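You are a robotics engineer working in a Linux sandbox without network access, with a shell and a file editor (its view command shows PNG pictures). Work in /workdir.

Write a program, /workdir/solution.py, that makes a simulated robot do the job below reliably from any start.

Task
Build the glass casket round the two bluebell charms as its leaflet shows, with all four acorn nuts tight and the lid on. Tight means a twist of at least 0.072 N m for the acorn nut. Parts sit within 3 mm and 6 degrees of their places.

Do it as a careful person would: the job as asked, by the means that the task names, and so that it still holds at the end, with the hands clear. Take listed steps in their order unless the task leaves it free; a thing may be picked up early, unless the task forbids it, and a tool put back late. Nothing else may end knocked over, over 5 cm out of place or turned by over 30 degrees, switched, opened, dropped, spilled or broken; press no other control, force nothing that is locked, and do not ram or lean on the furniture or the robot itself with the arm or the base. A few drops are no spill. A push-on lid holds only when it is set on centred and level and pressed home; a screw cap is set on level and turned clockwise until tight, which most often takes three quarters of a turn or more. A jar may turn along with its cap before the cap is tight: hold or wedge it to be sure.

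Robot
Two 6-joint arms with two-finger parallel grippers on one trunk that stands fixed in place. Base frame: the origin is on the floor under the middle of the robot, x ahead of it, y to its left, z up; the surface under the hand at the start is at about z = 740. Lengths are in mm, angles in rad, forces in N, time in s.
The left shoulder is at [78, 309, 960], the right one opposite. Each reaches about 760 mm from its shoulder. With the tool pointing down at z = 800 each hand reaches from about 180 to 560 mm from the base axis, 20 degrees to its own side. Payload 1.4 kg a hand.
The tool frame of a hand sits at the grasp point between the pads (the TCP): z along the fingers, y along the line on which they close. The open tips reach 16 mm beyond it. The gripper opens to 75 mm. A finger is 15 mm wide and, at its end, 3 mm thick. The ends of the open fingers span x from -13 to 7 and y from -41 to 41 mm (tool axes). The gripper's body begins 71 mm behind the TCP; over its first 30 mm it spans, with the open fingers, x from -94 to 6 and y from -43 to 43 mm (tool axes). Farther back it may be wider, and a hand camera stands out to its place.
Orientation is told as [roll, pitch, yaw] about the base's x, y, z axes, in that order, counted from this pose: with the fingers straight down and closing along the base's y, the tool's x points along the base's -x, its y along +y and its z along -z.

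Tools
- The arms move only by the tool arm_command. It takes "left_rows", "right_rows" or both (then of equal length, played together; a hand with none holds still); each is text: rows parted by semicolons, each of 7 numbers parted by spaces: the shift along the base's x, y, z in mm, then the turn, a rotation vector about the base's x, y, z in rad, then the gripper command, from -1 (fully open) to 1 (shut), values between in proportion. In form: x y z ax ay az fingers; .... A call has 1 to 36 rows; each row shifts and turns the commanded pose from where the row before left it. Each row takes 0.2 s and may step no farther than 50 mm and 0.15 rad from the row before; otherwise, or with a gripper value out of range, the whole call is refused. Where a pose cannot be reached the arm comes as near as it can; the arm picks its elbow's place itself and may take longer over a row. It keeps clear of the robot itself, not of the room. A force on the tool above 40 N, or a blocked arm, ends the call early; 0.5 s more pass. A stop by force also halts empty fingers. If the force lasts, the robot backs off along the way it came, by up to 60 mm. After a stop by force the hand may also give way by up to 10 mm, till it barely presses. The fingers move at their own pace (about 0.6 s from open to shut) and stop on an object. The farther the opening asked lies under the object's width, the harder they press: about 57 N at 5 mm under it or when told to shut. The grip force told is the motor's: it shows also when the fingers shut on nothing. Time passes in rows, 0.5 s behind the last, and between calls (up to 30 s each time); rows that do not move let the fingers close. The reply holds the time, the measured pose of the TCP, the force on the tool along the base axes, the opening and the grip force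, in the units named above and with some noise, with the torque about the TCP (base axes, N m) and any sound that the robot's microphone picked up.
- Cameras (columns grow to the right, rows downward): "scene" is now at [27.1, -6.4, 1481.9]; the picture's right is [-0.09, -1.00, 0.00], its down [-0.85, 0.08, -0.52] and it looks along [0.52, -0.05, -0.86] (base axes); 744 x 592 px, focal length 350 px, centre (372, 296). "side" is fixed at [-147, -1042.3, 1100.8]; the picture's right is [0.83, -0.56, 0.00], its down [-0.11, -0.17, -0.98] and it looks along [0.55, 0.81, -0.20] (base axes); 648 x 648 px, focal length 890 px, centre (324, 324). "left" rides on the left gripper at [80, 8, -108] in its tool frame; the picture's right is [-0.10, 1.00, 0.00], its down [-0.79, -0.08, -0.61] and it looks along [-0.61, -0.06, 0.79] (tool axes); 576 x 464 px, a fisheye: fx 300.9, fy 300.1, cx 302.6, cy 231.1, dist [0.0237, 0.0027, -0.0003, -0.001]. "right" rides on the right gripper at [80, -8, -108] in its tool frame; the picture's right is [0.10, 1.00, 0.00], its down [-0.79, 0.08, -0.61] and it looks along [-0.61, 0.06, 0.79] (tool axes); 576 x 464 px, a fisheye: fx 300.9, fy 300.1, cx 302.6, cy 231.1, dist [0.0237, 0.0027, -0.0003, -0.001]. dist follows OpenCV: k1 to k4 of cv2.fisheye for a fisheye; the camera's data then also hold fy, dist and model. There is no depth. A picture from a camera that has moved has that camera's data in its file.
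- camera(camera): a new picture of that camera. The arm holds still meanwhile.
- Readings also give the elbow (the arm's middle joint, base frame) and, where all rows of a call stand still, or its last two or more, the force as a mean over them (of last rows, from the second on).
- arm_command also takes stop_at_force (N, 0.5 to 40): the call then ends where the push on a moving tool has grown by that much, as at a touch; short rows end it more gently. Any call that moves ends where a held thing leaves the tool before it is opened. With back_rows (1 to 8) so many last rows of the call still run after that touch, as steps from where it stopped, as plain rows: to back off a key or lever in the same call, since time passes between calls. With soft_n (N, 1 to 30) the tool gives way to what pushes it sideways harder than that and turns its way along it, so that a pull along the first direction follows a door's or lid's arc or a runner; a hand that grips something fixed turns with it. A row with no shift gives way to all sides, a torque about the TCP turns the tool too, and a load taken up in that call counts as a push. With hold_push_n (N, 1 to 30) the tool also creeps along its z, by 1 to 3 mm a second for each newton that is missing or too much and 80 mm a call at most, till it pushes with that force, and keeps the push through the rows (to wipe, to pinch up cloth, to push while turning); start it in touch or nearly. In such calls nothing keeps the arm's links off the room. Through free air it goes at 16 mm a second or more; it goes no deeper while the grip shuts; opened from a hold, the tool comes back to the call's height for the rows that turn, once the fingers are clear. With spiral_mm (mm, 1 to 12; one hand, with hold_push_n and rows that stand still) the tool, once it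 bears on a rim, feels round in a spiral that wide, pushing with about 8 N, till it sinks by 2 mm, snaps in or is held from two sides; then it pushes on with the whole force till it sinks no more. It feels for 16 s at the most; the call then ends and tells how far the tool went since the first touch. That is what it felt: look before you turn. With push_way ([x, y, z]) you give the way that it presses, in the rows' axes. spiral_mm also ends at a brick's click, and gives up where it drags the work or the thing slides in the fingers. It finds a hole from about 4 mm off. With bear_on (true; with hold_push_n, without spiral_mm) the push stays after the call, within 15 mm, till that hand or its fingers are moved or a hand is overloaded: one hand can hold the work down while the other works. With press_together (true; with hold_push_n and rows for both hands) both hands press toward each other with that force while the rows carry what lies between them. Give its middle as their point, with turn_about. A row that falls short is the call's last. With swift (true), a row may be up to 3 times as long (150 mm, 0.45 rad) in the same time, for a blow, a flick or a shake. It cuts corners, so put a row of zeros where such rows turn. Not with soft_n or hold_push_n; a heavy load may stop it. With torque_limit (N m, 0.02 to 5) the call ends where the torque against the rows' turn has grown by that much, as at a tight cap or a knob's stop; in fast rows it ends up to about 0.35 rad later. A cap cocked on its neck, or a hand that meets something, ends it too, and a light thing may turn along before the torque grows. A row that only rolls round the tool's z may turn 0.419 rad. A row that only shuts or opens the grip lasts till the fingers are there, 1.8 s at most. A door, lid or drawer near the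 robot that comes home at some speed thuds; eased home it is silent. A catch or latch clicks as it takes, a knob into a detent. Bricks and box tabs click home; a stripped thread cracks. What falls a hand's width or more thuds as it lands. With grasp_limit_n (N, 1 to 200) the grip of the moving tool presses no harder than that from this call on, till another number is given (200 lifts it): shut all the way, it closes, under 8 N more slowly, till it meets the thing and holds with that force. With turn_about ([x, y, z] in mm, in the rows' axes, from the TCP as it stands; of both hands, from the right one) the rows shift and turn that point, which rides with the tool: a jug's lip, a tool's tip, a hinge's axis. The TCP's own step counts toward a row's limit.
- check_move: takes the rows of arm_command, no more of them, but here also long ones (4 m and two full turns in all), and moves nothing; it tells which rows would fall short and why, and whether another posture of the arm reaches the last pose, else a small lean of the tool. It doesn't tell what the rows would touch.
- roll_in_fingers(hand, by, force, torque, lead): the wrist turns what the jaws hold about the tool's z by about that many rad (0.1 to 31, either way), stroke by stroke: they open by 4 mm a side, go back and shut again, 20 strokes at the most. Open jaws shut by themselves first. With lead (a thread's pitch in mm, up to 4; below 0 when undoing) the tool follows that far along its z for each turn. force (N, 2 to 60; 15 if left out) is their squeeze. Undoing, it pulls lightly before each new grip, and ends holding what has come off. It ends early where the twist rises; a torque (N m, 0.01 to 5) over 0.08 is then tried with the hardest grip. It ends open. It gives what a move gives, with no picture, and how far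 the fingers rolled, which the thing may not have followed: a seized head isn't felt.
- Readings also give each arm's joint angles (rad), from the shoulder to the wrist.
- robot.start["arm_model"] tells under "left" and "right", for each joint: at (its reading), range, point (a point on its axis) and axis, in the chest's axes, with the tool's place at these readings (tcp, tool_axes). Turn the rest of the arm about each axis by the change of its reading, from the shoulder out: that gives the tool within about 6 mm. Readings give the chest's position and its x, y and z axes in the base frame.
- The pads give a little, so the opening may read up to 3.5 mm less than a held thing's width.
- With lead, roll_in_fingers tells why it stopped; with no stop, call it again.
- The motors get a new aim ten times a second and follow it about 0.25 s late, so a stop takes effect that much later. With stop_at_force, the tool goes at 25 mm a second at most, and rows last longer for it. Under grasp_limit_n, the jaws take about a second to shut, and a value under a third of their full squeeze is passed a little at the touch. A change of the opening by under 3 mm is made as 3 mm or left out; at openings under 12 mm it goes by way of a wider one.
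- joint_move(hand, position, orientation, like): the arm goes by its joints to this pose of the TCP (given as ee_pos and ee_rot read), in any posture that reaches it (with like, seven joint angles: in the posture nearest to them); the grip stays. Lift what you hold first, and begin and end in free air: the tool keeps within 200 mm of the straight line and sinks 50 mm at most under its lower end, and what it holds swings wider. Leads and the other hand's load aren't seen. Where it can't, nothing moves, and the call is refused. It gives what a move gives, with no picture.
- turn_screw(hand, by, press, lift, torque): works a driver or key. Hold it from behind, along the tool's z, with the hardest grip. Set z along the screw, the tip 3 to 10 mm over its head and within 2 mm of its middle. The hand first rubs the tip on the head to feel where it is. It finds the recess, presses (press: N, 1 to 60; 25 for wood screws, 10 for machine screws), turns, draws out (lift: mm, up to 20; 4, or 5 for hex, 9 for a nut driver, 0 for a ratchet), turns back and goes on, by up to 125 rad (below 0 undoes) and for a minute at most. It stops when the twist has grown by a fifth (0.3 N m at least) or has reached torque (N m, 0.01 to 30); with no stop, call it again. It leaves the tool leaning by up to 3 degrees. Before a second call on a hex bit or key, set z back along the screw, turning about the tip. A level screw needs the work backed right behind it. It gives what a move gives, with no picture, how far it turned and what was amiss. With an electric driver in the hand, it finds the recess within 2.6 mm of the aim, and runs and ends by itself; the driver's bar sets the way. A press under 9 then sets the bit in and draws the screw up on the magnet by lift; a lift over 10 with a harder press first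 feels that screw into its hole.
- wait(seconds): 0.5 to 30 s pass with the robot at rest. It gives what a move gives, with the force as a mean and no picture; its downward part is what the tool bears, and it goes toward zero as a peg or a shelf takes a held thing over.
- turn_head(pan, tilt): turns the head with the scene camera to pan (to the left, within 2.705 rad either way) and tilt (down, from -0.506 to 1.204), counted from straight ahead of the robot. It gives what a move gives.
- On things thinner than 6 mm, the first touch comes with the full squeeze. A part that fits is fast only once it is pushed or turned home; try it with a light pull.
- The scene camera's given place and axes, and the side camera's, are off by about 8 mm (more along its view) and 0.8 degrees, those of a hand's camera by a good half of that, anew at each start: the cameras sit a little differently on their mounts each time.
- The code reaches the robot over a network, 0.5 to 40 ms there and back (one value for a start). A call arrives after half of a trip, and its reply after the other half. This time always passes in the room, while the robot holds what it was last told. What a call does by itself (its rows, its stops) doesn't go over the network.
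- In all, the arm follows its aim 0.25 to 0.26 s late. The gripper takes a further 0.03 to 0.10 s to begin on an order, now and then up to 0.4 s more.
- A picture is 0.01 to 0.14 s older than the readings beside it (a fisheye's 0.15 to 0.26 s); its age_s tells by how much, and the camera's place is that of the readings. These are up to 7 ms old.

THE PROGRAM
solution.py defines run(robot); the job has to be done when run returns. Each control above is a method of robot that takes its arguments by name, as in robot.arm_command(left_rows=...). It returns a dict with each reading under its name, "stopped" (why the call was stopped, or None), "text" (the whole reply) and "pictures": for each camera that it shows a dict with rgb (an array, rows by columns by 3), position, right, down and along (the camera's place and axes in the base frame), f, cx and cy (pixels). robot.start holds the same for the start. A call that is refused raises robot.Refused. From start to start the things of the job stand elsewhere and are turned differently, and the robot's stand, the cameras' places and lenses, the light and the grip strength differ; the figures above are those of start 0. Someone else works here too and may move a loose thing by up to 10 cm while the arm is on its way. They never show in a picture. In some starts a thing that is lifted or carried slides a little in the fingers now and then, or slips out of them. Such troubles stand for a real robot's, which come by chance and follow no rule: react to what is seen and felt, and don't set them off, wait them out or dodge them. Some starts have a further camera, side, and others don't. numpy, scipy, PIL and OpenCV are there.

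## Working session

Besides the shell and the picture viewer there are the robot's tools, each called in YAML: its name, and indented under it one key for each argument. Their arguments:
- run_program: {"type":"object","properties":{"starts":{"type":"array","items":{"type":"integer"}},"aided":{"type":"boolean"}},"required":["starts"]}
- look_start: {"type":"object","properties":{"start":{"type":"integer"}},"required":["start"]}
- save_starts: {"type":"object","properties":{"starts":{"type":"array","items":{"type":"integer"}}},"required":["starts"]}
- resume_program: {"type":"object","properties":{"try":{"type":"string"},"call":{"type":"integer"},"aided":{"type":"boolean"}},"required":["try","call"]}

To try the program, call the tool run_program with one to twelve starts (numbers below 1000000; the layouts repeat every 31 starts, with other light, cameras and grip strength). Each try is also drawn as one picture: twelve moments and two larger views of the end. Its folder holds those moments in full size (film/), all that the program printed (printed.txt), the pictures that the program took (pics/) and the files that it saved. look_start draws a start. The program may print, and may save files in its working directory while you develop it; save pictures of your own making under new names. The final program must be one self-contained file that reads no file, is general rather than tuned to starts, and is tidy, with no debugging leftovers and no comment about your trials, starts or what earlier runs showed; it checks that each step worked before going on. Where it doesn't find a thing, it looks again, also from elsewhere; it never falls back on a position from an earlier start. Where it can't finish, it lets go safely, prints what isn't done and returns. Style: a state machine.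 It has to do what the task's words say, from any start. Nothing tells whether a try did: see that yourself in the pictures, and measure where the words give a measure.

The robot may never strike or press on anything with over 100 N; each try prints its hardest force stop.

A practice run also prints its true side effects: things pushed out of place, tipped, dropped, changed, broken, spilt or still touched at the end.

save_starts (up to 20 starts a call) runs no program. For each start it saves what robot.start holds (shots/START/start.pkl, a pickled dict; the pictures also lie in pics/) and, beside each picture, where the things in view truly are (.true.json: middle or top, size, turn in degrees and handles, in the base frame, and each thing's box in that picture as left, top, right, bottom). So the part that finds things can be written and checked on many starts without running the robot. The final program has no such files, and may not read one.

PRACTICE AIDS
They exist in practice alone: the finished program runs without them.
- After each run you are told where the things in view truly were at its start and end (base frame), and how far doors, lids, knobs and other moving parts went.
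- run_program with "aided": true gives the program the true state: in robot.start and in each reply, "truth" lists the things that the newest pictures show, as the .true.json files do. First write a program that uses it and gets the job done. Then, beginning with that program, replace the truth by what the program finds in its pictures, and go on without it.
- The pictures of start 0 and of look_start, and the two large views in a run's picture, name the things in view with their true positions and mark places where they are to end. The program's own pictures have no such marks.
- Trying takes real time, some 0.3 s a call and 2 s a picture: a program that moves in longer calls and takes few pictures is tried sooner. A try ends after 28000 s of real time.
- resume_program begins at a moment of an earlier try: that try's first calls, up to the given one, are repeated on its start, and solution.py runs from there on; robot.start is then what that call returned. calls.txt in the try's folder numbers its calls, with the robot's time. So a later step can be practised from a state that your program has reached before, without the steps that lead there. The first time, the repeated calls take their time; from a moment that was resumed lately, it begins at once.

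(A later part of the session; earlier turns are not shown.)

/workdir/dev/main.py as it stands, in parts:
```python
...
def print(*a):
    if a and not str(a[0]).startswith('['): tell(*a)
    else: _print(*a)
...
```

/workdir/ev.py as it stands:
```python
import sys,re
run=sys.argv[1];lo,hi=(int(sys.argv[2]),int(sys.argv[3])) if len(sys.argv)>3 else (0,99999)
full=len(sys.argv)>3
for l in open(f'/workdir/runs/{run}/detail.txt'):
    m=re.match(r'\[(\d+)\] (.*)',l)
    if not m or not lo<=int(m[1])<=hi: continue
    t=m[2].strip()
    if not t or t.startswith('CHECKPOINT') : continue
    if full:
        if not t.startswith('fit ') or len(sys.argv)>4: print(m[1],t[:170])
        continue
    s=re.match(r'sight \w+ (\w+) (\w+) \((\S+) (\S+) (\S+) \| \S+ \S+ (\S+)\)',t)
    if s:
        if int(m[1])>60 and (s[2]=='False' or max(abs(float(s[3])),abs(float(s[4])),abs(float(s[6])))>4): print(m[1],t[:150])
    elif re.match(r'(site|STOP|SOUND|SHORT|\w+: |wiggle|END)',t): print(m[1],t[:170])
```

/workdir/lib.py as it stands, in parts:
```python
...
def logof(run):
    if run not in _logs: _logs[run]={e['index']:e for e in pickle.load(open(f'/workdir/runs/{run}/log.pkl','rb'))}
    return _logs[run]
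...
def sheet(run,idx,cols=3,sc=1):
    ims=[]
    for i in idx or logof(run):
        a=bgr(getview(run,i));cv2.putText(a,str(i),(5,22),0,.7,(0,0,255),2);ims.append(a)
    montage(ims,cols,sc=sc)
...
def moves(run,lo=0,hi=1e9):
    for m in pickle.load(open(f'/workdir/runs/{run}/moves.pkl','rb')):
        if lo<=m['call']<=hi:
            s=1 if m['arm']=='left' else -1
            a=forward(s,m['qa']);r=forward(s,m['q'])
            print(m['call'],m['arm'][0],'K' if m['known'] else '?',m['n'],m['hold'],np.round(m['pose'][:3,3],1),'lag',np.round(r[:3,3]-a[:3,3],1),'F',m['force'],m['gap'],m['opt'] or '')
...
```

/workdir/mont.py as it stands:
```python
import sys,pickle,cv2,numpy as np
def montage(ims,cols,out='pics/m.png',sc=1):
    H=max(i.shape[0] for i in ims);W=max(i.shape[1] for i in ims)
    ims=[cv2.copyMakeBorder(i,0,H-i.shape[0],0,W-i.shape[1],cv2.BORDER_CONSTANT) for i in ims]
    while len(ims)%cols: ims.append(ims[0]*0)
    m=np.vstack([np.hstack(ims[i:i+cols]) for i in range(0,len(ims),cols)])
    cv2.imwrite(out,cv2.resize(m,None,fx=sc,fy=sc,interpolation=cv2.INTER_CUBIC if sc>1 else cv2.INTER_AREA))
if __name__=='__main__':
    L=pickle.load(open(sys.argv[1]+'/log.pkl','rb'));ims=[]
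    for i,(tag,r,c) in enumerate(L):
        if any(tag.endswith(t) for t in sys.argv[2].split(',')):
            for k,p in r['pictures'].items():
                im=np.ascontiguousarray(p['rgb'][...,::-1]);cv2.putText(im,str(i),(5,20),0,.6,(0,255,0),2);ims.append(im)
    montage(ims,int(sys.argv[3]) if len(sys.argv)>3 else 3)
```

```bash
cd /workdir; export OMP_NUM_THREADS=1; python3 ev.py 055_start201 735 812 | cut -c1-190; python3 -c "
from lib import *
moves('055_start201',770,810)
L=logof('055_start201')
for i,e in L.items():
    if 760<i<815: print(i,[(t['centre'],t['tilt']) for t in e['truth'] if t['name']=='acorn nut'],[(t['centre'],t['yaw']) for t in e['truth'] if t['name']=='casket base'])
"
```

```text
736 inspect rim 0.56 372 (0.71 -0.48 0.50 | 0.14 0.16 -0.08)
736 STATE fit_nuts 1192 1067.0
736 take nut right tilt 35 cost 15.13 (343.3 -269.3 746.5 yaw -165.5 slant 90.0) -> (376.0 -372.0 742.1 yaw 40.0 slant 20.0)
738 confirm nut 0.76 [-1.16  2.19 -0.52]
738 refit nut 1.26 (-1.13 2.82 0.00 | 0.00 -0.01 2.42)
743 touch -0.53 (0.85 -0.03 -0.53 | 0.10 -0.43 -0.16)
752 down (5.06 1.43 0.92 | 1.20 -1.78 0.31)
757 study r nut 1.03 (380.8 -371.2 740.0 yaw -0.0 slant 0.0) [ 380. -372.]
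759 study r nut 0.97 (380.5 -372.8 740.0 yaw 0.0 slant 0.0) [ 381. -371.]
759 take nut right tilt 0 cost 0.36 (380.5 -372.8 740.0 yaw 0.0 slant 0.0) -> (334.8 -37.6 801.8 yaw 156.2 slant 0.0)
761 confirm nut 0.69 [0.82 1.14 0.53]
761 refit nut 0.96 (0.49 1.23 0.00 | 0.01 -0.00 0.00)
767 touch -0.56 (-0.16 -0.01 -0.56 | -0.00 0.10 0.24)
770 gripped nut 0.38 19 (0.92 0.03 0.01 | -0.00 -0.03 0.03)
774 sight right base True (0.48 0.51 0.52 | 0.00 0.00 0.20) None 24
774 miss [ -0.09   1.98 -12.56] [ 0.13 -0.14  0.69]
781 sight right base True (0.70 -0.58 -0.11 | 0.00 0.00 -0.11) 24 24
781 miss [ 0.92 -0.75  0.44] [-0.03  0.07 -0.17]
785 sight right base True (-0.11 0.13 0.14 | 0.00 0.00 0.03) 24 24
785 miss [-0.09  0.28  0.38] [-0.08  0.04  0.13]
786 ease (1.02 0.80 7.02 | 0.17 -0.09 -0.16)
788 ease (0.44 -0.50 7.84 | 0.13 -0.06 -0.13)
790 ease (0.57 -0.15 8.13 | 0.23 -0.12 -0.18)
791 eased (1.45 0.62 3.53 | 0.17 -0.22 -0.30)
793 on stud 3.63 (1.45 0.43 3.63 | 0.17 -0.22 -0.25)
796 started [0.76 2.26 3.49] True
797 SOUND ['heard: thud']
798 SOUND ['heard: thud']
798 STATE fit_nuts 1302 1173.7
802 sight right base True (-0.18 0.77 -0.66 | 0.00 0.00 0.27) None 25
808 fit_nuts: the nut is not on its stud
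808 STATE recover 1318 1192.9
812 review lid 0.9 0.9 (-1.00 -2.50 0.00 | 0.00 0.00 -0.03)
812 review base 0.85 0.85 (-5.00 0.50 0.00 | 0.00 0.00 -0.69)
812 review rack 0.79 0.79 (-1.00 -0.50 0.00 | 0.00 0.00 0.33)
812 overview 0 []
771 r K 8 1 [ 379.9 -371.9  788. ] lag [-2.1 -0.3 -3.4] F [ 0.5  0.5 -1.4] 12.0 
773 r K 37 2 [333.9 -38.2 848.1] lag [ 0.2 -0.9 -2.9] F [ 0.   0.3 -0.1] 12.0 
775 r K 2 1 [333.8 -35.9 841.2] lag [ 0.3 -0.5  1.7] F [0.  0.2 1. ] 12.0 
776 r K 1 0 [333.8 -35.9 841.4] lag [ 0.4 -0.6  0.2] F [-1.3 -1.3  0.3] 12.0 
777 r K 1 1 [333.7 -35.5 836.8] lag [0.2 0.4 1.4] F [-0.4 -1.3  0.7] 12.0 
778 r K 1 1 [332.7 -36.7 834.6] lag [-0.4 -0.4  0.5] F [-0.6 -1.6  0.6] 12.0 
779 r K 1 1 [333.5 -36.1 835. ] lag [-0.9  0.  -0.1] F [-0.3  0.2  0.2] 12.0 
780 r K 0 1 [333.5 -36.1 835. ] lag [-0.9  0.  -0.1] F [-0.8 -1.2  0. ] 12.0 
782 r K 1 1 [333.7 -36.  835.1] lag [-1.   0.2  0.1] F [-0.5  0.4  1. ] 12.0 
783 r K 1 1 [334.4 -37.  835.2] lag [-0.8 -0.1  0.2] F [-1.1  0.2  0.5] 12.0 
784 r K 0 1 [334.4 -37.  835.2] lag [-0.8 -0.1  0.2] F [-0.5  0.7 -0.3] 12.0 
786 r K 2 1 [335.4 -35.9 826.2] lag [-0.   1.1  1.1] F [-0.7 -0.3  0.8] 12.0 
787 r K 2 0 [333.5 -38.4 834.9] lag [-1.  -0.9 -4.2] F [ 0.3  0.2 -0.9] 12.0 
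788 r K 6 1 [334.8 -37.2 827. ] lag [0.4 0.3 2. ] F [ 0.4 -0.6 -0.1] 12.0 
789 r K 2 0 [332.9 -39.7 835.2] lag [-1.4 -2.5 -3.9] F [-2.4 -2.7 -1.1] 12.0 
790 r K 6 1 [334.9 -36.9 827.3] lag [0.6 0.5 2.3] F [0.  0.  0.3] 12.0 
791 r K 1 1 [335.8 -36.1 822.7] lag [0.9 2.  3.2] F [2.  1.5 2.8] 12.0 
792 r K 1 1 [335.7 -36.4 822.9] lag [1.4 1.2 5.9] F [1.  1.6 4.8] 12.0 
793 r K 1 1 [335.8 -36.3 822.8] lag [1.5 1.3 8.3] F [0.  0.5 5.3] 12.0 
794 r K 31 2 [336.5 -36.4 822.5] lag [0.5 2.4 6.8] F [-0.2 -0.8  4.7] 12.0 
795 r K 0 1 [336.5 -36.4 822.5] lag [0.5 2.4 6.8] F [-0.5  0.1  4.7] 12.0 
797 r K 1 3 [336.7 -36.5 822.5] lag [0.7 1.7 2.5] F [-0.6 -0.3  1. ] 26.0 
798 r K 1 0 [334.8 -38.  843.3] lag [-1.1 -0.1 -2.9] F [-0.4 -0.8 -1.3] 26.0 
800 r K 40 2 [335.6 -39.3 848.3] lag [-0.1 -1.4  2.2] F [0.2 0.1 0.6] 26.0 
803 r K 2 1 [335.8 -36.  826.8] lag [ 0.6 -0.5  2.5] F [ 0.4 -0.3 -0.1] 26.0 
804 r K 1 1 [335.8 -35.8 823.6] lag [ 0.6 -0.3  2.7] F [ 0.6 -0.8 -0.2] 26.0 
805 r K 1 0 [335.2 -36.2 823.8] lag [ 0.2 -0.8  0.2] F [ 0.2 -0.5 -0.7] 26.0 
806 r K 0 2 [335.5 -35.9 824.7] lag [ 0.5 -0.5  1.1] F [-2.  -0.7  0.2] 0.0 {'grasp_limit_n': 11}
807 r K 1 3 [335.5 -36.  822. ] lag [0.2 0.8 2.5] F [0.5 0.1 1.2] 26.0 
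808 r K 1 0 [334.  -37.5 842.3] lag [-1.5 -0.5 -3.2] F [ 0.5  0.5 -1.7] 26.0 
810 r K 35 2 [ 201.2 -500.8 1000.1] lag [ 0.7 -1.1  0.1] F [ 0.3  1.3 -1.8] 26.0 
761 [([438.0, -89.0, 747.0], 90), ([410.0, -214.0, 746.0], 90), ([380.0, -372.0, 749.0], 0), ([670.0, -255.0, 746.0], 90)] [([371.0, 19.0, 773.0], 90.0)]
770 [([438.0, -89.0, 747.0], 90), ([410.0, -214.0, 746.0], 90), ([380.0, -373.0, 749.0], 0), ([670.0, -255.0, 746.0], 90)] [([371.0, 19.0, 773.0], 90.0)]
774 [([438.0, -89.0, 747.0], 90), ([410.0, -214.0, 746.0], 90), ([336.0, -40.0, 841.0], 1), ([670.0, -255.0, 746.0], 90)] [([371.0, 19.0, 773.0], 90.0)]
781 [([438.0, -89.0, 747.0], 90), ([410.0, -214.0, 746.0], 90), ([335.0, -37.0, 828.0], 0), ([670.0, -255.0, 746.0], 90)] [([371.0, 19.0, 773.0], 90.0)]
785 [([438.0, -89.0, 747.0], 90), ([410.0, -214.0, 746.0], 90), ([336.0, -38.0, 828.0], 0), ([670.0, -255.0, 746.0], 90)] [([371.0, 19.0, 773.0], 90.0)]
796 [([438.0, -89.0, 747.0], 90), ([410.0, -214.0, 746.0], 90), ([336.0, -35.0, 816.0], 1), ([670.0, -255.0, 746.0], 90)] [([371.0, 19.0, 773.0], 90.0)]
802 [([438.0, -89.0, 747.0], 90), ([410.0, -214.0, 746.0], 90), ([-51.0, -345.0, 6.0], 90), ([670.0, -255.0, 746.0], 90)] [([371.0, 19.0, 773.0], 90.0)]
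814 [([438.0, -89.0, 747.0], 90), ([410.0, -214.0, 746.0], 90), ([-51.0, -345.0, 6.0], 90), ([670.0, -255.0, 746.0], 90)] [([371.0, 19.0, 773.0], 90.0)]
```

```bash
cd /workdir; export OMP_NUM_THREADS=1; grep -n -A26 "def start_nut" src_042/j_nuts.py | cut -c1-170; grep -h -A2 "started" runs/042_start1{08,09,10}/detail.txt | head -30 | cut -c1-150; sed -n '/^def register/,/^def /p' src/f_sight.py; grep -h -E "eased|started" runs/055*/detail.txt | paste - - | sed 's/|[^)]*)//' | cut -c1-110
```

```text
91:    def start_nut(self, arm, stud):
92-        """Sets the held nut on its stud and gives it the first stroke. Lets go only where it is seen to be on the stud."""
93-        nut, yaws = arm.held, self.stroke_range(arm, stud)[1:]
94-        for attempt in range(3):
95-            seat = inv(self.base.pose) @ self.on_stud(stud, yaws[0]) @ arm.hold
96-            seat[:3, 3] = (*stud, NUT_SEAT)
97-            goal = self.line_up(arm, seat, THREAD + 4 + 2 * attempt, 0.5)
98-            height = THREAD + press_down(arm, shift(z=THREAD) @ goal, 0, beyond=3)
99-            say('   on stud', height, dif(goal, arm.pose))
100-            axis = shift(*self.stud_place(stud))
101-            stroke = [axis @ flat(0, 0, height - 7, yaw - yaws[0]) @ inv(axis) @ goal for yaw in yaws]
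102-            arm.send([forward(arm.side, arm.motors(T)) for T in stroke])
103-            miss, low = self.held_over(arm, stud), arm.pose
104-            arm.rise(4, 4)
105-            pulled = self.held_over(arm, stud)
106-            say('   started', miss, 'pulled', pulled - miss, dif(low, arm.pose), arm.push)
107-            caught = pulled[2] - miss[2] < 1.5
108-            if norm(miss[:2]) < 2.2 and height > THREAD - 2.5 or caught:
109-                press_down(arm, low, 0, beyond=1)
110-                nut.turned, nut.tried, arm.held = yaws[0] - yaws[-1], [], None
111-                self.base.parts[nut] = flat(*stud, NUT_SEAT, 0)
112-                self.base.put(self.base.pose)
113-                self.lift_off(arm, stud, yaws[-1])
114-                return
115-            arm.rise(20, 6)
116-        raise Trouble("a nut does not go on its stud")
117-
[571]    started [ 0.79 -1.69  2.86] pulled [-0.01 -0.02  0.09] (-2.09 -1.41 1.49 | -0.44 0.61 -0.23) -7.62
[580] CHECKPOINT 0580_fit_nuts
[580] STATE fit_nuts 1134 930.3
--
[726]    started [0.72 0.17 3.32] pulled [0.   0.26 0.43] (-1.36 -1.27 1.37 | -0.26 0.45 -0.35) -11.02
[737] CHECKPOINT 0737_fit_nuts
[737] STATE fit_nuts 1460 1231.0
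--
[890]    started [0.86 0.18 2.94] pulled [-0.08  0.03 -0.11] (-0.66 0.43 1.00 | 0.16 0.25 -0.43) -8.01
[899] CHECKPOINT 0899_fit_nuts
[899] STATE fit_nuts 1811 1571.6
--
[1037]    started [0.72 0.54 2.32] pulled [-0.01 -0.14  0.04] (-1.36 0.17 1.91 | 0.10 0.53 -0.29) -10.71
[1048] CHECKPOINT 1048_fit_nuts
[1048] STATE fit_nuts 2164 1883.0
--
[638]    started [ 0.55 -1.25  2.92] pulled [-0.24  0.11  0.42] (-0.32 -0.44 1.22 | -0.03 0.16 -0.17) -7.82
[647] CHECKPOINT 0647_fit_nuts
[647] STATE fit_nuts 1281 1058.6
--
[775]    started [-0.16  0.2   2.4 ] pulled [ 0.02 -0.06  0.09] (-0.47 -1.12 1.73 | -0.45 0.07 -0.19) -13.65
[787] CHECKPOINT 0787_fit_nuts
[787] STATE fit_nuts 1581 1344.9
--
[934]    started [ 0.36 -0.28  2.77] pulled [-0.16 -0.01  0.04] (-0.83 0.01 1.42 | 0.12 0.45 -0.41) -7.6
[943] CHECKPOINT 0943_fit_nuts
[943] STATE fit_nuts 1933 1649.3
--
[1113]    started [-0.55 -0.46  4.42] pulled [ 0.12 -0.1  -0.38] (-1.23 -0.01 2.12 | 0.20 0.47 -0.50) -10.31
[1124] CHECKPOINT 1124_fit_nuts
def register(view, thing, lifted=False):
    """Takes the camera's pose from a large part in the picture."""
    standing, free = fit_standing(past_load(view), thing.shape, thing.pose, 8)
    fit = free if lifted and free.score > standing.score + 0.02 else standing
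    if fit.score < 0.25:
        raise Lost(thing)
    view.pose = thing.pose @ inv(fit.pose) @ view.pose


def pane_offset(view, pane):
[757]    eased (0.15 0.21 3.72 	[762]    started [-0.32  0.49  2.63] True
[881]    eased (-0.38 0.13 3.94 	[886]    started [-0.52 -0.18  2.44] True
[1046]    eased (0.99 -0.27 3.70 	[1051]    started [0.13 0.86 3.84] True
[1207]    eased (0.33 -0.11 4.82 	[1212]    started [-0.3  -0.28  4.31] True
[780]    eased (-0.47 0.10 4.12 	[785]    started [-0.81 -0.02  3.25] True
[920]    eased (0.10 -0.06 3.99 	[925]    started [-0.11 -0.21  4.12] True
[1090]    eased (0.19 -0.63 3.52 	[1095]    started [ 0.07 -0.69  2.55] True
[1249]    eased (-0.21 0.70 3.25 	[1254]    started [-0.32 -0.08  2.89] True
[611]    eased (0.17 -0.48 4.23 	[616]    started [ 0.18 -0.28  2.96] True
[728]    eased (1.56 1.57 4.64 	[733]    started [ 2.38 -0.64  4.26] False
[760]    eased (0.26 0.34 3.12 	[766]    started [0.35 0.07 3.39] True
[1157]    eased (0.06 0.34 3.78 	[1162]    started [-0.08 -0.03  2.28] True
[1330]    eased (0.79 -1.00 3.86 	[1335]    started [ 0.15 -0.11  3.14] True
[791]    eased (1.45 0.62 3.53 	[796]    started [0.76 2.26 3.49] True
[659]    eased (-0.66 -0.09 3.37 	[664]    started [-0.15 -0.47  3.64] True
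[798]    eased (0.44 0.31 3.73 	[803]    started [-0.03 -0.62  2.43] True
[933]    eased (0.03 0.47 3.19 	[939]    started [ 0.12 -0.03  2.39] True
[1099]    eased (-0.50 -0.44 4.31 	[1104]    started [-0.08 -0.34  3.14] True
[633]    eased (-0.28 0.44 4.50 	[638]    started [-0.16 -0.88  3.53] True
[705]    eased (0.17 -0.99 3.53 	[710]    started [-0.26  0.62  2.22] True
[836]    eased (0.26 -0.27 3.94 	[841]    started [-0.79 -0.17  2.92] True
[965]    eased (-0.54 0.78 4.25 	[970]    started [-0.24  0.36  2.73] True
[1095]    eased (0.75 0.14 3.60 	[1100]    started [-0.04  0.43  4.17] True
[761]    eased (1.16 -0.48 3.77 	[766]    started [ 0.25 -0.07  2.88] True
[914]    eased (-0.13 0.13 3.78 	[919]    started [-0.3   0.01  2.07] True
[1094]    eased (0.43 -1.05 4.21 	[1100]    started [-0.38  0.92  3.99] True
[1234]    eased (0.06 -0.12 3.81 	[1239]    started [-0.29  0.43  2.48] True
[983]    eased (0.34 0.07 3.76 	[988]    started [-0.33 -0.79  3.3 ] True
[786]    eased (0.37 -0.36 3.12 	[792]    started [0.29 1.04 2.47] True
[953]    eased (-0.37 -0.85 3.06 	[958]    started [-0.23  1.01  2.81] True
[1119]    eased (-0.35 0.45 3.61 	[1124]    started [-0.1  -0.06  3.06] True
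[1257]    eased (0.14 -0.40 3.96 	[1262]    started [-0.63 -0.49  2.19] True
[740]    eased (0.54 -0.73 3.25 	[745]    started [0.75 0.9  3.11] True
[888]    eased (-0.19 0.80 3.70 	[893]    started [0.22 0.08 2.49] True
[1021]    eased (-0.58 0.38 3.99 	[1026]    started [-0.03  0.05  2.16] True
[1176]    eased (-0.81 -0.25 4.12 	[1181]    started [ 0.25 -1.44  2.58] True
[645]    eased (-0.30 -0.39 3.57 	[650]    started [-0.29  0.16  2.36] True
[781]    eased (0.17 -0.14 4.05 	[786]    started [-0.18  0.19  2.03] True
[911]    eased (0.72 -0.08 4.00 	[916]    started [-0.42 -0.11  3.02] True
[1049]    eased (-0.80 0.49 3.85 	[1054]    started [-0.36  0.15  1.82] True
```

```bash
cd /workdir; export OMP_NUM_THREADS=1; python3 ev.py 055_start203 715 805 | cut -c1-190; python3 -c "
from lib import *
moves('055_start203',735,752)
L=logof('055_start203')
for i,e in L.items():
    if 730<i<765: print(i,[(t['centre'],t['tilt']) for t in e['truth'] if t['name']=='acorn nut'],[(t['centre'],t['yaw']) for t in e['truth'] if t['name']=='casket lid'])
"
```

```text
715 take nut right tilt 45 cost 7.97 (405.0 -405.2 746.4 yaw 117.3 slant 90.0) -> (388.0 -204.0 741.1 yaw 80.0 slant 10.0)
717 confirm nut 0.61 [-0. -0. -0.]
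717 refit nut 1.2 (0.32 0.26 -0.00 | 0.00 0.00 2.88)
723 touch 0.91 (0.09 -1.09 0.91 | -0.23 0.25 -0.06)
730 down (-0.06 0.49 3.90 | 0.15 0.05 -0.16)
734 study r nut 0.84 (387.6 -203.2 740.0 yaw -0.0 slant 0.0) [ 387. -205.]
737 study r nut 0.83 (387.8 -202.5 740.0 yaw -0.0 slant 0.0) [ 388. -203.]
737 take nut right tilt 0 cost 0.36 (387.8 -202.5 740.0 yaw -0.0 slant 0.0) -> (332.3 -47.3 802.2 yaw 147.9 slant 0.0)
739 confirm nut 0.51 [ 0.09 -1.1   0.01]
739 refit nut 0.81 (-0.25 -1.08 0.00 | 0.00 -0.00 0.00)
744 touch -0.23 (0.00 0.29 -0.23 | -0.03 0.22 0.22)
747 gripped nut 0.34 18 (-0.27 0.03 -0.00 | 0.01 -0.00 0.04)
749 STOP arm_command stopped in row 20 (right hand): the held thing left the tool; the commanded pose is now the measured one
750 fit_nuts: the nut slipped out of the fingers
750 STATE recover 1280 1191.9
754 review lid 0.96 0.96 (0.50 2.00 0.00 | 0.00 0.00 0.33)
754 review base 0.88 0.88 (-0.50 1.00 0.00 | 0.00 0.00 0.74)
754 review rack 0.81 0.81 (-4.00 -4.00 0.00 | 0.00 0.00 0.69)
754 overview 0 [('nut', array([ 462., -304.]))]
756 study r charm 0.15 (446.0 -299.8 746.4 yaw 56.8 slant 21.3) [ 462. -300.]
756 study r nut 1.1 (459.7 -308.8 754.5 yaw 97.0 slant 90.0) [ 462. -300.]
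758 study r charm 0.15 (459.5 -293.0 754.1 yaw 31.2 slant 26.9) [ 459. -302.]
758 study r nut 1.16 (460.0 -310.1 754.5 yaw 96.7 slant 90.0) [ 459. -302.]
758 STATE check_parts 1302 1212.5
758 STATE fit_cushion 1302 1212.5
758 STATE fit_charms 1302 1212.5
758 STATE fit_panes 1302 1212.5
758 STATE return_rack 1302 1212.5
758 STATE gather_nuts 1302 1212.5
758 STATE fit_rim 1302 1212.5
758 STATE fit_nuts 1302 1212.5
758 take nut right tilt 0 cost 22.96 (447.6 -308.6 754.5 yaw 96.9 slant 90.0) -> (381.9 -207.5 746.5 yaw 30.0 slant 90.0)
760 confirm nut 0.12 [ 5.54 -0.06  3.08]
760 fit_nuts: the nut is not where it was
760 STATE recover 1310 1218.7
763 review lid 0.96 0.96 (0.50 2.50 0.00 | 0.00 0.00 0.69)
763 review base 0.88 0.88 (-1.00 1.50 0.00 | 0.00 0.00 0.03)
763 review rack 0.81 0.81 (-4.00 -4.00 0.00 | 0.00 0.00 0.69)
763 overview 0 []
765 overview 1 []
767 overview 2 []
769 overview 3 []
771 overview 4 []
773 overview 5 []
776 overview 6 []
779 review lid 0.94 0.94 (-0.50 6.00 0.00 | 0.00 0.00 0.74)
779 review base 0.88 0.88 (-1.50 6.00 0.00 | 0.00 0.00 0.33)
779 review rack 0.82 0.82 (-5.00 -1.50 0.00 | 0.00 0.00 0.03)
779 overview 7 []
782 overview 8 []
784 overview 9 []
786 overview 10 []
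790 overview 11 []
793 overview 12 []
795 overview 13 []
798 overview 14 []
800 overview 15 []
803 recover: not found: a nut
803 STATE recover 1410 1334.8
736 r K 17 2 [ 387.2 -201.5  800.5] lag [-0.3  0.9 -1.5] F [ 0.6  0.  -0.3] 74.9 
738 r K 9 2 [ 388.7 -203.9  787.2] lag [-0.3 -0.6  2.4] F [-1.3 -0.3  0.8] 25.9 
740 r K 6 1 [ 389.9 -203.2  761.5] lag [ 0.7 -0.3  3. ] F [0.9 0.4 0. ] 25.9 
741 r K 1 1 [ 389.1 -203.2  758.1] lag [0.6 0.1 2.1] F [-2.9 -0.9  1.6] 25.9 
742 r K 1 1 [ 388.8 -203.2  756.8] lag [0.6 0.  3.4] F [-0.5  0.4  2.6] 25.9 
743 r K 1 1 [ 388.9 -203.3  756.7] lag [0.6 0.3 5.8] F [-1.6 -0.1  4.5] 25.9 
744 r K 1 1 [ 388.9 -203.3  756.6] lag [0.6 0.3 8.2] F [-2.4 -0.8  4.2] 25.9 
745 r K 0 2 [ 389.3 -204.1  756.4] lag [ 1.  -0.3  8. ] F [-0.3 -0.5  4.8] 12.0 {'grasp_limit_n': 30}
746 r K 0 1 [ 389.3 -204.1  756.4] lag [ 1.  -0.3  8. ] F [-0.1 -0.7  4.2] 12.0 
748 r K 8 1 [ 385.8 -204.5  787.4] lag [-2.7 -0.6 -4. ] F [-0.1 -0.9 -0.7] 12.0 
749 r ? 36 2 [ 364.9 -132.   823.5] lag [0. 0. 0.] F [-2.1 -2.9 -0.1] 0.0 
750 r ? 0 4 [ 365.6 -131.7  823.4] lag [ 1.  -0.3 -0.1] F [-0.5  0.   0.6] 0.0 
752 r K 24 2 [ 201.6 -499.7  998.8] lag [ 1.1 -0.  -1.2] F [1.3 0.2 0.2] 0.0 
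734 [([405.0, -47.0, 812.0], 0), ([450.0, -210.0, 747.0], 90), ([458.0, -299.0, 754.0], 90), ([387.0, -202.0, 749.0], 0)] [([415.0, -123.0, 753.0], 179.0)]
737 [([405.0, -47.0, 812.0], 0), ([450.0, -210.0, 747.0], 90), ([458.0, -299.0, 754.0], 90), ([387.0, -202.0, 749.0], 0)] [([415.0, -123.0, 753.0], 179.0)]
739 [([405.0, -47.0, 812.0], 0), ([450.0, -210.0, 747.0], 90), ([458.0, -299.0, 754.0], 90), ([387.0, -202.0, 749.0], 0)] [([415.0, -123.0, 753.0], 179.0)]
747 [([405.0, -47.0, 812.0], 0), ([450.0, -210.0, 747.0], 90), ([458.0, -299.0, 754.0], 90), ([387.0, -203.0, 749.0], 0)] [([415.0, -123.0, 753.0], 179.0)]
756 [([405.0, -47.0, 812.0], 0), ([450.0, -210.0, 747.0], 90), ([458.0, -299.0, 754.0], 90), ([364.0, -143.0, 758.0], 0)] [([415.0, -123.0, 753.0], 179.0)]
758 [([405.0, -47.0, 812.0], 0), ([450.0, -210.0, 747.0], 90), ([458.0, -299.0, 754.0], 90), ([364.0, -143.0, 758.0], 0)] [([415.0, -123.0, 753.0], 179.0)]
760 [([405.0, -47.0, 812.0], 0), ([450.0, -210.0, 747.0], 90), ([458.0, -299.0, 754.0], 90), ([364.0, -143.0, 758.0], 0)] [([415.0, -123.0, 753.0], 179.0)]
```

```bash
cd /workdir; export OMP_NUM_THREADS=1; grep -H "pulled" runs/04[2-8]*/detail.txt runs/055*/detail.txt | sed 's/runs.//; s/.detail.txt//; s/  */ /g; s/|[^)]*)//' | cut -c1-120; python3 ev.py 055_start199 1 1 >/dev/null; grep -B3 -A12 "pulled" runs/055_start201/detail.txt runs/055_start199/detail.txt | cut -c1-150 | head -30
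```

```text
042_start103:[1397] started [-0.23 -0.99 2.89] pulled [-0.28 0.05 0.12] (-1.60 0.36 1.95  -10.32
042_start103:[1545] started [-0.21 -0.16 3.93] pulled [-0.16 -0.05 0.24] (-2.25 1.12 1.93  -10.01
042_start103:[1706] started [-1.44 -0.75 2.02] pulled [-0.29 -0.06 0.11] (-4.11 2.06 1.98  -6.49
042_start103:[1864] started [ 0.28 -0.12 4.05] pulled [-0.19 0.27 -2.04] (-4.11 4.42 1.74  -6.6
042_start105:[829] started [-0.32 -0.4 3.38] pulled [-0.03 -0.14 0.42] (-3.75 1.62 2.77  -6.43
042_start105:[990] started [-0.98 -0.41 2.69] pulled [ 0.09 -0.04 0.25] (-2.01 1.21 1.28  -7.81
042_start105:[1187] started [-0.75 -1.03 3.68] pulled [-0.05 -0.07 -0.06] (-1.14 0.21 1.64  -7.41
042_start105:[1342] started [-0.4 -0.43 3.02] pulled [-0.02 -0.15 0.17] (-0.50 -0.66 1.38  -7.61
042_start108:[571] started [ 0.79 -1.69 2.86] pulled [-0.01 -0.02 0.09] (-2.09 -1.41 1.49  -7.62
042_start108:[726] started [0.72 0.17 3.32] pulled [0. 0.26 0.43] (-1.36 -1.27 1.37  -11.02
042_start108:[890] started [0.86 0.18 2.94] pulled [-0.08 0.03 -0.11] (-0.66 0.43 1.00  -8.01
042_start108:[1037] started [0.72 0.54 2.32] pulled [-0.01 -0.14 0.04] (-1.36 0.17 1.91  -10.71
042_start109:[638] started [ 0.55 -1.25 2.92] pulled [-0.24 0.11 0.42] (-0.32 -0.44 1.22  -7.82
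042_start109:[775] started [-0.16 0.2 2.4 ] pulled [ 0.02 -0.06 0.09] (-0.47 -1.12 1.73  -13.65
042_start109:[934] started [ 0.36 -0.28 2.77] pulled [-0.16 -0.01 0.04] (-0.83 0.01 1.42  -7.6
042_start109:[1113] started [-0.55 -0.46 4.42] pulled [ 0.12 -0.1 -0.38] (-1.23 -0.01 2.12  -10.31
042_start110:[646] started [0.15 0.19 2.58] pulled [ 0. -0.07 -0.14] (-1.07 -0.94 1.21  -7.84
042_start110:[789] started [-0.09 -1.69 1.72] pulled [0.17 0.1 0.22] (-1.14 -0.87 1.59  -7.45
042_start110:[944] started [ 0.1 -0.07 2.76] pulled [-0.17 -0.09 0.04] (-2.95 1.93 1.58  -7.71
042_start110:[1137] started [-2.8 -0.56 3.06] pulled [0.55 0.36 1.75] (-0.75 0.57 1.40  -7.71
042_start113:[657] started [-0.64 0.3 1.15] pulled [1.12 0.75 0.84] (-2.98 -0.19 2.09  -7.17
042_start113:[825] started [-0.96 0.72 2.5 ] pulled [ 0.18 -0.02 0.32] (-1.71 0.95 1.70  -7.44
042_start113:[985] started [0.47 0.31 4.6 ] pulled [-0.06 -0.06 -0.1 ] (-2.50 -0.19 1.73  -7.42
042_start113:[1119] started [-0.88 -0.63 3.66] pulled [-0.13 0.05 0.16] (-1.73 0.57 1.36  -7.72
042_start115:[777] started [-0.26 0.59 2.57] pulled [0.01 0.14 0.2 ] (-3.53 -3.00 2.46  -6.59
042_start115:[952] started [ 0.36 -0.91 2.42] pulled [-0.04 0. 0.18] (-5.38 -2.51 2.56  -6.46
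042_start115:[1117] started [-0.12 0.69 1.01] pulled [ 0. 0.02 -0.02] (-2.85 -2.37 1.06  -7.97
042_start115:[1270] started [ 0.07 -0.02 2.58] pulled [-0.08 -0.03 0.11] (-0.82 -1.62 1.25  -7.77
042_start118:[689] started [-0.41 -0.58 2.54] pulled [-0.01 -0.18 -0.31] (-1.40 -1.15 1.51  -7.54
042_start118:[862] started [-0.32 0.22 2.45] pulled [ 0.03 -0.06 0.05] (-1.34 -1.08 1.60  -7.45
042_start118:[1006] started [ 0.2 -0.04 6.53] pulled [-0.18 0.01 0.01] (-3.13 1.42 1.49  -7.32
042_start118:[1146] started [-0.66 -0.46 3.11] pulled [-0.01 -0.01 0.01] (-1.77 0.33 1.59  -10.34
042_start119:[755] started [ 0.96 -2.4 3. ] pulled [ 0.1 -0.01 0.05] (-0.18 -0.18 1.55  -7.4
042_start119:[899] started [-0.85 -0.83 3.03] pulled [0.11 0. 0.04] (-0.57 0.65 1.34  -7.71
042_start119:[1062] started [-0.16 -0.28 3.84] pulled [-0.08 -0.03 0.01] (-0.06 0.07 1.10  -7.89
042_start119:[1229] started [-0.91 0.5 2.29] pulled [-0.14 0.42 0.9 ] (-0.44 -0.82 1.33  -7.59
042_start120:[747] started [-0.73 -0.52 2.49] pulled [-0.11 0.04 0.16] (-1.54 -1.73 1.82  -10.08
042_start120:[910] started [-0.21 0.52 2.87] pulled [-0.05 -0.03 -0.06] (0.51 -1.26 1.89  -10.06
042_start94:[836] started [-1.17 -0.58 2.51] pulled [-0.03 0.03 0.03] (-1.80 -0.58 1.15  -7.84
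042_start94:[985] started [-0.67 -0.03 2.45] pulled [-0.09 -0.34 -0.24] (-1.03 0.57 1.76  -13.32
042_start94:[1153] started [ 0.8 -0.1 4.17] pulled [0.02 0.01 0.16] (-1.24 -0.27 0.97  -14.71
042_start94:[1305] started [ 0.19 -0.11 3.31] pulled [ 0.05 0.05 -0.18] (-1.45 0.33 1.05  -7.92
048_start164:[712] pulled False (6.07 4.46 7.76  -5.41
055_start199:[736] pulled False (0.16 0.37 11.37  -1.5
runs/055_start199/detail.txt-[728]    eased (1.56 1.57 4.64 | 0.46 -0.40 0.34)
runs/055_start199/detail.txt-[730]    on stud 3.83 (2.00 0.94 3.83 | 0.23 -0.56 0.18)
runs/055_start199/detail.txt-[733]    started [ 2.38 -0.64  4.26] False
runs/055_start199/detail.txt:[736]    pulled False (0.16 0.37 11.37 | -0.27 0.41 -0.13) -1.5
runs/055_start199/detail.txt-[739]    fit base 0.41 300 (-0.07 -0.40 0.22 | -0.09 0.04 -0.09)
runs/055_start199/detail.txt-[739] sight right base True (-0.16 -0.21 -0.15 | 0.00 0.00 -0.12) None 30
runs/055_start199/detail.txt-[739]    miss [  0.37   2.01 -12.18] [ 0.32 -0.4   0.42]
runs/055_start199/detail.txt-[751]    fit base 0.46 286 (0.17 -0.28 0.32 | -0.11 0.03 0.14)
runs/055_start199/detail.txt-[751] sight right base True (0.12 -0.12 0.09 | 0.00 0.00 0.12) 30 30
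runs/055_start199/detail.txt-[751]    miss [2.02 0.95 1.89] [ 0.25 -0.31 -0.01]
runs/055_start199/detail.txt-[756]    fit base 0.45 296 (0.02 -0.45 0.11 | -0.35 0.13 0.04)
runs/055_start199/detail.txt-[756] sight right base True (0.04 -0.22 -0.07 | 0.00 0.00 -0.02) 30 30
runs/055_start199/detail.txt-[756]    miss [-0.2  -0.55 -0.24] [-0.04 -0.03 -0.02]
runs/055_start199/detail.txt-[757]    ease (1.77 1.62 9.95 | 0.34 -0.40 -0.07)
runs/055_start199/detail.txt-[759]    ease (0.23 0.18 8.92 | 0.17 -0.25 0.02)
runs/055_start199/detail.txt-[760]    eased (0.26 0.34 3.12 | 0.25 -0.17 0.03)
```

```bash
cd /workdir; export OMP_NUM_THREADS=1; cat src/f_chart.py; python3 -c "
from lib import *
sheet('055_start203',[756,760,765,767,769,771],3,.8)"
```

```text
# ---------------------------------------------------------------- finding things by their colours

def pane_paint(k, half):
    """Where a pane shows in the rack, and where a longer one would."""
    spots = [(s * x, (k - 1.5) * PANE_PITCH, z) for s in (1, -1) for x in (40, 45, 50) for z in (30, 40, 50)]
    return ("glass" if half > 40 else "no glass", spots)


# Points of each thing, and the colour that they show.
PAINT = {
    "cushion": [("crimson", patch(45, 25, 12, 9)), ("table", frame(55, 35, 6))],
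    "rim board": [("brass", frame(57.5, 37.5, 21, 6)), ("cream", patch(20, 14, 8)), ("solid", frame(67, 47, 8)),
                  ("table", frame(78, 60, 8))],
    "lid": [("brass", [p for p in frame(51, 31, 10, 4) if abs(p[0]) + abs(p[1]) < 76]), ("table", frame(62, 42, 6)),
            ("blue", frame(38, 18, 8))],
    "base": [("wood", patch(44, 24, 12, 9)), ("solid", frame(61, 41, 12)), ("table", frame(73, 53, 8)),
             ("solid", [(x, y, z) for x, y in STUDS for z in (21, 30, 40, 50)] * 2)],
    "rack": [("solid", frame(61, 91, 8)), ("table", frame(72, 102, 8)), ("wood or brass", patch(24, 72, 21, 48) * 3)],
    "nut board": [("cream", patch(130, 30, 8, 15)), ("table", frame(142, 42, 6, 8))],
    "bead board": [("cream", frame(80, 70, 8) + patch(25, 25, 8, 51) * 4), ("table", frame(92, 82, 6)),
                   ("bead", [(x, y, 21) for x in (-50, 0, 50) for y in (-50, 0, 50)] * 2)],
    "leaflet": [("paper", [(z * LEAFLET_LEAN, y, z) for z in (6, 30, 60, 90) for y in np.linspace(-205, 205, 30)]),
                ("table", [(-7, y, 0) for y in np.linspace(-220, 220, 60)]),
                ("table", [(z * LEAFLET_LEAN, y, z) for z in (0, 6, 12, 21, 30, 40) for y in (-220, 220)] * 3)],
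    "rim": [("brass", frame(57.5, 37.5, 4, 5)), ("no brass", frame(70, 50, 4) + frame(45, 25, 4))],
}


def paint_of(thing):
    paint = PAINT[thing.kind]
    if thing.kind == "rack":
        return paint + [pane_paint(round(seat[1, 3] / PANE_PITCH + 1.5), part.solids[0, 1, 0]) for part, seat in thing.parts.items()]
    return [("solid" if thing.parts and tint == "wood" else tint, points) for tint, points in paint]


def ramp(value, zero, one):
    return np.clip((value - zero) / (one - zero), -1, 1)


def overlooks(view, spots):
    """Which spots of the table the camera sees, and steeply enough to tell small things."""
    eye = view.pose[:3, 3]
    spots = np.concatenate([spots[..., :2], np.full(spots.shape[:-1] + (1,), TABLE + 8)], -1)
    return view.shows(view.pixel(spots)) & (norm(spots[..., :2] - eye[:2], axis=-1) < 1.15 * (eye[2] - TABLE))


class Chart:
    """A picture sorted into colours, each told relative to the table's blue."""

    def __init__(self, view, blue_spots):
        self.view, light = view, np.log(view.image + 4)
        hues = np.dstack([light[..., 0] - light[..., 2], light[..., 1] - (light[..., 0] + light[..., 2]) / 2, light.mean(2)])
        uv = view.pixel(np.c_[blue_spots, np.full(len(blue_spots), TABLE)])
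        uv = uv[view.shows(uv)]
        seen = view.sample(uv[None], hues)[0] if len(uv) >= 20 else hues[view.hidden == 0][::20]
        red, green, light = (hues - np.median(seen[abs(seen[:, 0] - np.percentile(seen[:, 0], 20)) < 0.1], axis=0)).transpose(2, 0, 1)
        table = ramp(np.hypot(red, 2.2 * green), 0.18, 0.08)
        brass = np.minimum(ramp(red, 0.58, 0.8), ramp(green, 0.05, 0.11))
        cream = np.minimum(ramp(np.hypot(red - 0.38, 2.2 * green), 0.2, 0.1), ramp(light, -0.9, -0.7))
        glass = ramp(green - 0.1 * np.maximum(red - 0.4, 0), 0.035, 0.06)
        self.tints = {
            "table": table, "solid": -table, "blue": ramp(red, 0.3, 0.15), "brass": brass, "no brass": -brass,
            "pure brass": np.minimum(brass, ramp(green, 0.11, 0.16)), "yellow": np.maximum(ramp(green + red / 2, 0.18, 0.36), 0),
            "dark or brass": np.maximum(brass, np.minimum(-table, ramp(light, -0.1, -0.3))),
            "cream": cream, "glass": glass, "no glass": -glass, "bead": -np.maximum(cream, table),
            "crimson": np.minimum(ramp(green, -0.2, -0.35), ramp(red, 0.3, 0.5)), "wood or brass": ramp(red, 0.5, 0.7),
            "wood": np.minimum(ramp(np.hypot(red - 0.72, 2.5 * (green + 0.05)), 0.33, 0.18), ramp(light, -0.1, -0.3)),
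            "paper": np.minimum(ramp(red, 0.15, 0.25), np.maximum(ramp(light, 0, 0.15), 0))}

    def values(self, tint, points):
        """How well each point shows that colour, from -1 to 1; 0 where it is not seen."""
        uv = self.view.pixel(points)
        return self.view.sample(uv, self.tints[tint]) * self.view.shows(uv)

    def merits(self, paint, poses):
        """How well a thing at each of the poses matches the picture, at most 1."""
        poses = np.array(poses)
        return sum(self.values(tint, np.array(points) @ poses[:, :3, :3].transpose(0, 2, 1) + poses[:, None, :3, 3]).sum(1)
                   for tint, points in paint) / sum(len(points) for _, points in paint)

    def locate(self, paint, near, radius, turn=np.pi, cell=5.0):
        """The best match for a thing within that radius of a pose, and turned by no more than `turn` from it."""
        pad = int(max(np.abs(points).max() for _, points in paint) * 1.3 / cell) + 2
        n = int(radius / cell)
        axis = np.arange(-n - pad, n + pad + 1) * cell
        grid = np.stack(np.meshgrid(axis, axis, [0.0], indexing="ij"), -1)[:, :, 0] + near[:3, 3]
        layers = {(tint, z): self.values(tint, grid + (0, 0, z)) for tint, points in paint for z in {p[2] for p in points}}
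        outside = 1e6 * (norm(grid[pad:-pad, pad:-pad] - near[:3, 3], axis=2) > radius)
        starts = []
        for yaw in heading(near) + np.linspace(-turn, turn, int(turn / 0.07) + 2):
            total = sum(layers[tint, p[2]][i:i + 2 * n + 1, j:j + 2 * n + 1] for tint, points in paint
                        for p, (i, j, _) in zip(points, np.round(points @ rz(yaw).T / cell).astype(int) + pad)) - outside
            i, j = np.unravel_index(total.argmax(), total.shape)
            starts.append((total[i, j], flat(*grid[i + pad, j + pad], yaw)))
        return best(self.climb(paint, T) for _, T in sorted(starts, key=lambda start: -start[0])[:4])

    def climb(self, paint, T):
        for step in (3, 3, 2, 1.5, 1, 0.5):
            trials = [moved(T, np.array([x, y, 0, 0, 0, a / 80]) * step) for x, y, a in itertools.product((0, -1, 1), repeat=3)]
            merits = self.merits(paint, trials)
            T = trials[merits.argmax()]
        return Fit(T, merits.max())

    def table_outline(self):
        axis = np.arange(-900.0, 901, 5)
        blue = self.values("table", np.stack(np.meshgrid(axis + 400, axis, [TABLE], indexing="ij"), -1)[:, :, 0]) > 0.5
        blue = cv2.morphologyEx(blue.astype(np.uint8), cv2.MORPH_OPEN, np.ones((3, 3)))
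        _, labels, sizes, _ = cv2.connectedComponentsWithStats(cv2.dilate(blue, np.ones((9, 9))))
        cells = np.argwhere((labels == sizes[1:, -1].argmax() + 1) & (blue > 0))
        return cv2.convexHull((axis[cells] + (400, 0)).astype(np.float32))[:, 0]

    def small_things(self, close=True):
        """What looks like a nut or a charm: (merit, kind, place), best first."""
        eye, cell = self.view.pose[:3, 3], 1.5
        axis = np.arange(-1.2, 1.2, cell / (eye[2] - TABLE)) * (eye[2] - TABLE)
        grid = np.stack(np.meshgrid(axis + eye[0], axis + eye[1], [TABLE + 9], indexing="ij"), -1)[:, :, 0]
        r = norm(np.indices((37, 37)) - 18, axis=0) * cell

        def mean(image, inner, outer):
            ring = ((r >= inner) & (r < outer)).astype(np.float32)
            return cv2.filter2D(image, -1, ring / ring.sum())

        if close:
            brass, yellow = self.values("pure brass", grid), self.values("yellow", grid)
            ring = mean(cv2.dilate(yellow, np.ones((3, 3))), 14.5, 18)
            maps = {"charm": ring - mean(yellow, 0, 10) - 0.7 * mean(yellow, 24, 27),
                    "nut": (mean(brass, 0, 5.5) - mean(brass, 12, 16)) / 2}
        else:
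            dark, brass = self.values("dark or brass", grid), self.values("brass", grid)
            maps = {"charm": mean(dark, 10, 17) * 0.9 - mean(dark, 23, 27) * 0.4 + 0.1,
                    "nut": (mean(brass, 0, 4) + mean(dark, 0, 5.5) - 2 * mean(dark, 12, 16)) / 4}
        kept, seen = [], overlooks(self.view, grid)
        for kind, merit in maps.items():
            peaks = np.argwhere((merit == cv2.dilate(merit, np.ones((9, 9)))) & (merit > (0.55 if close else 0.33)) & seen)
            for i, j in sorted(peaks, key=lambda peak: -merit[tuple(peak)]):
                if all(norm(grid[i, j] - place) > (26 if other == "charm" else 11) for _, other, place in kept):
                    kept.append((merit[i, j], kind, grid[i, j]))
        return sorted(kept, key=lambda entry: -entry[0])


GRID_PITCH = 12
GRID = np.array(list(itertools.product(range(160, 820, GRID_PITCH), range(-540, 541, GRID_PITCH))), float)
LEAST_MERIT = {"cushion": 0.5, "rim board": 0.5, "lid": 0.5, "base": 0.5, "rack": 0.42, "nut board": 0.5, "leaflet": 0.5}


def lay_out(view):
    """The large things, and the table's outline, as the head's camera shows them."""
    scene = Scene()
    chart = Chart(view.without(*scene.add("slab", np.eye(4)).bodies()), GRID)
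    scene.outline = chart.table_outline()
    scene.add("guard", np.eye(4))

    def add(thing, radius, turn, least):
        fit = chart.locate(paint_of(thing), thing.pose, radius, turn)
        say(thing.kind, fit.score)
        if fit.score > least:
            thing.put(fit.pose)
            scene.things += [thing, *thing.parts]
            chart.view = chart.view.without(*thing.bodies(), margin=0)

    for kind, least in LEAST_MERIT.items():
        thing = Thing(kind, flat(470, 30, TABLE, 0))
        if kind == "rack":
            thing.parts = {Thing(name + " pane", None): shift(0, (k - 1.5) * PANE_PITCH, BOARD)
                           for k, name in enumerate(("short", "long") * 2)}
        add(thing, 540, np.pi, least)
    for board in scene.all("rim board"):
        scene.add("rim", board.pose @ shift(z=RIM_REST))
    for leaflet in scene.all("leaflet"):
        depth = apply(inv(leaflet.pose), np.c_[scene.outline, scene.outline[:, 0]])[:, 0].max()
        scene.add("wall", leaflet.pose @ shift(max(depth, 180)))
    # The other kit stands to the right, in line with this one. The leaflet that was found may be that of either kit.
    for leaflet, base in zip(scene.all("leaflet"), scene.all("base")):
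        ours = apply(inv(leaflet.pose), base.place)[1] < 350
        add(Thing("leaflet", leaflet.pose @ shift(y=-700 if ours else 700)), 150, 0.1, 0.15)
        for board in scene.all("nut board"):
            add(Thing("bead board", flat(*board.place, heading(leaflet.pose)) @ shift(y=-140)), 130, 0.1, 0.15)
    return scene
```

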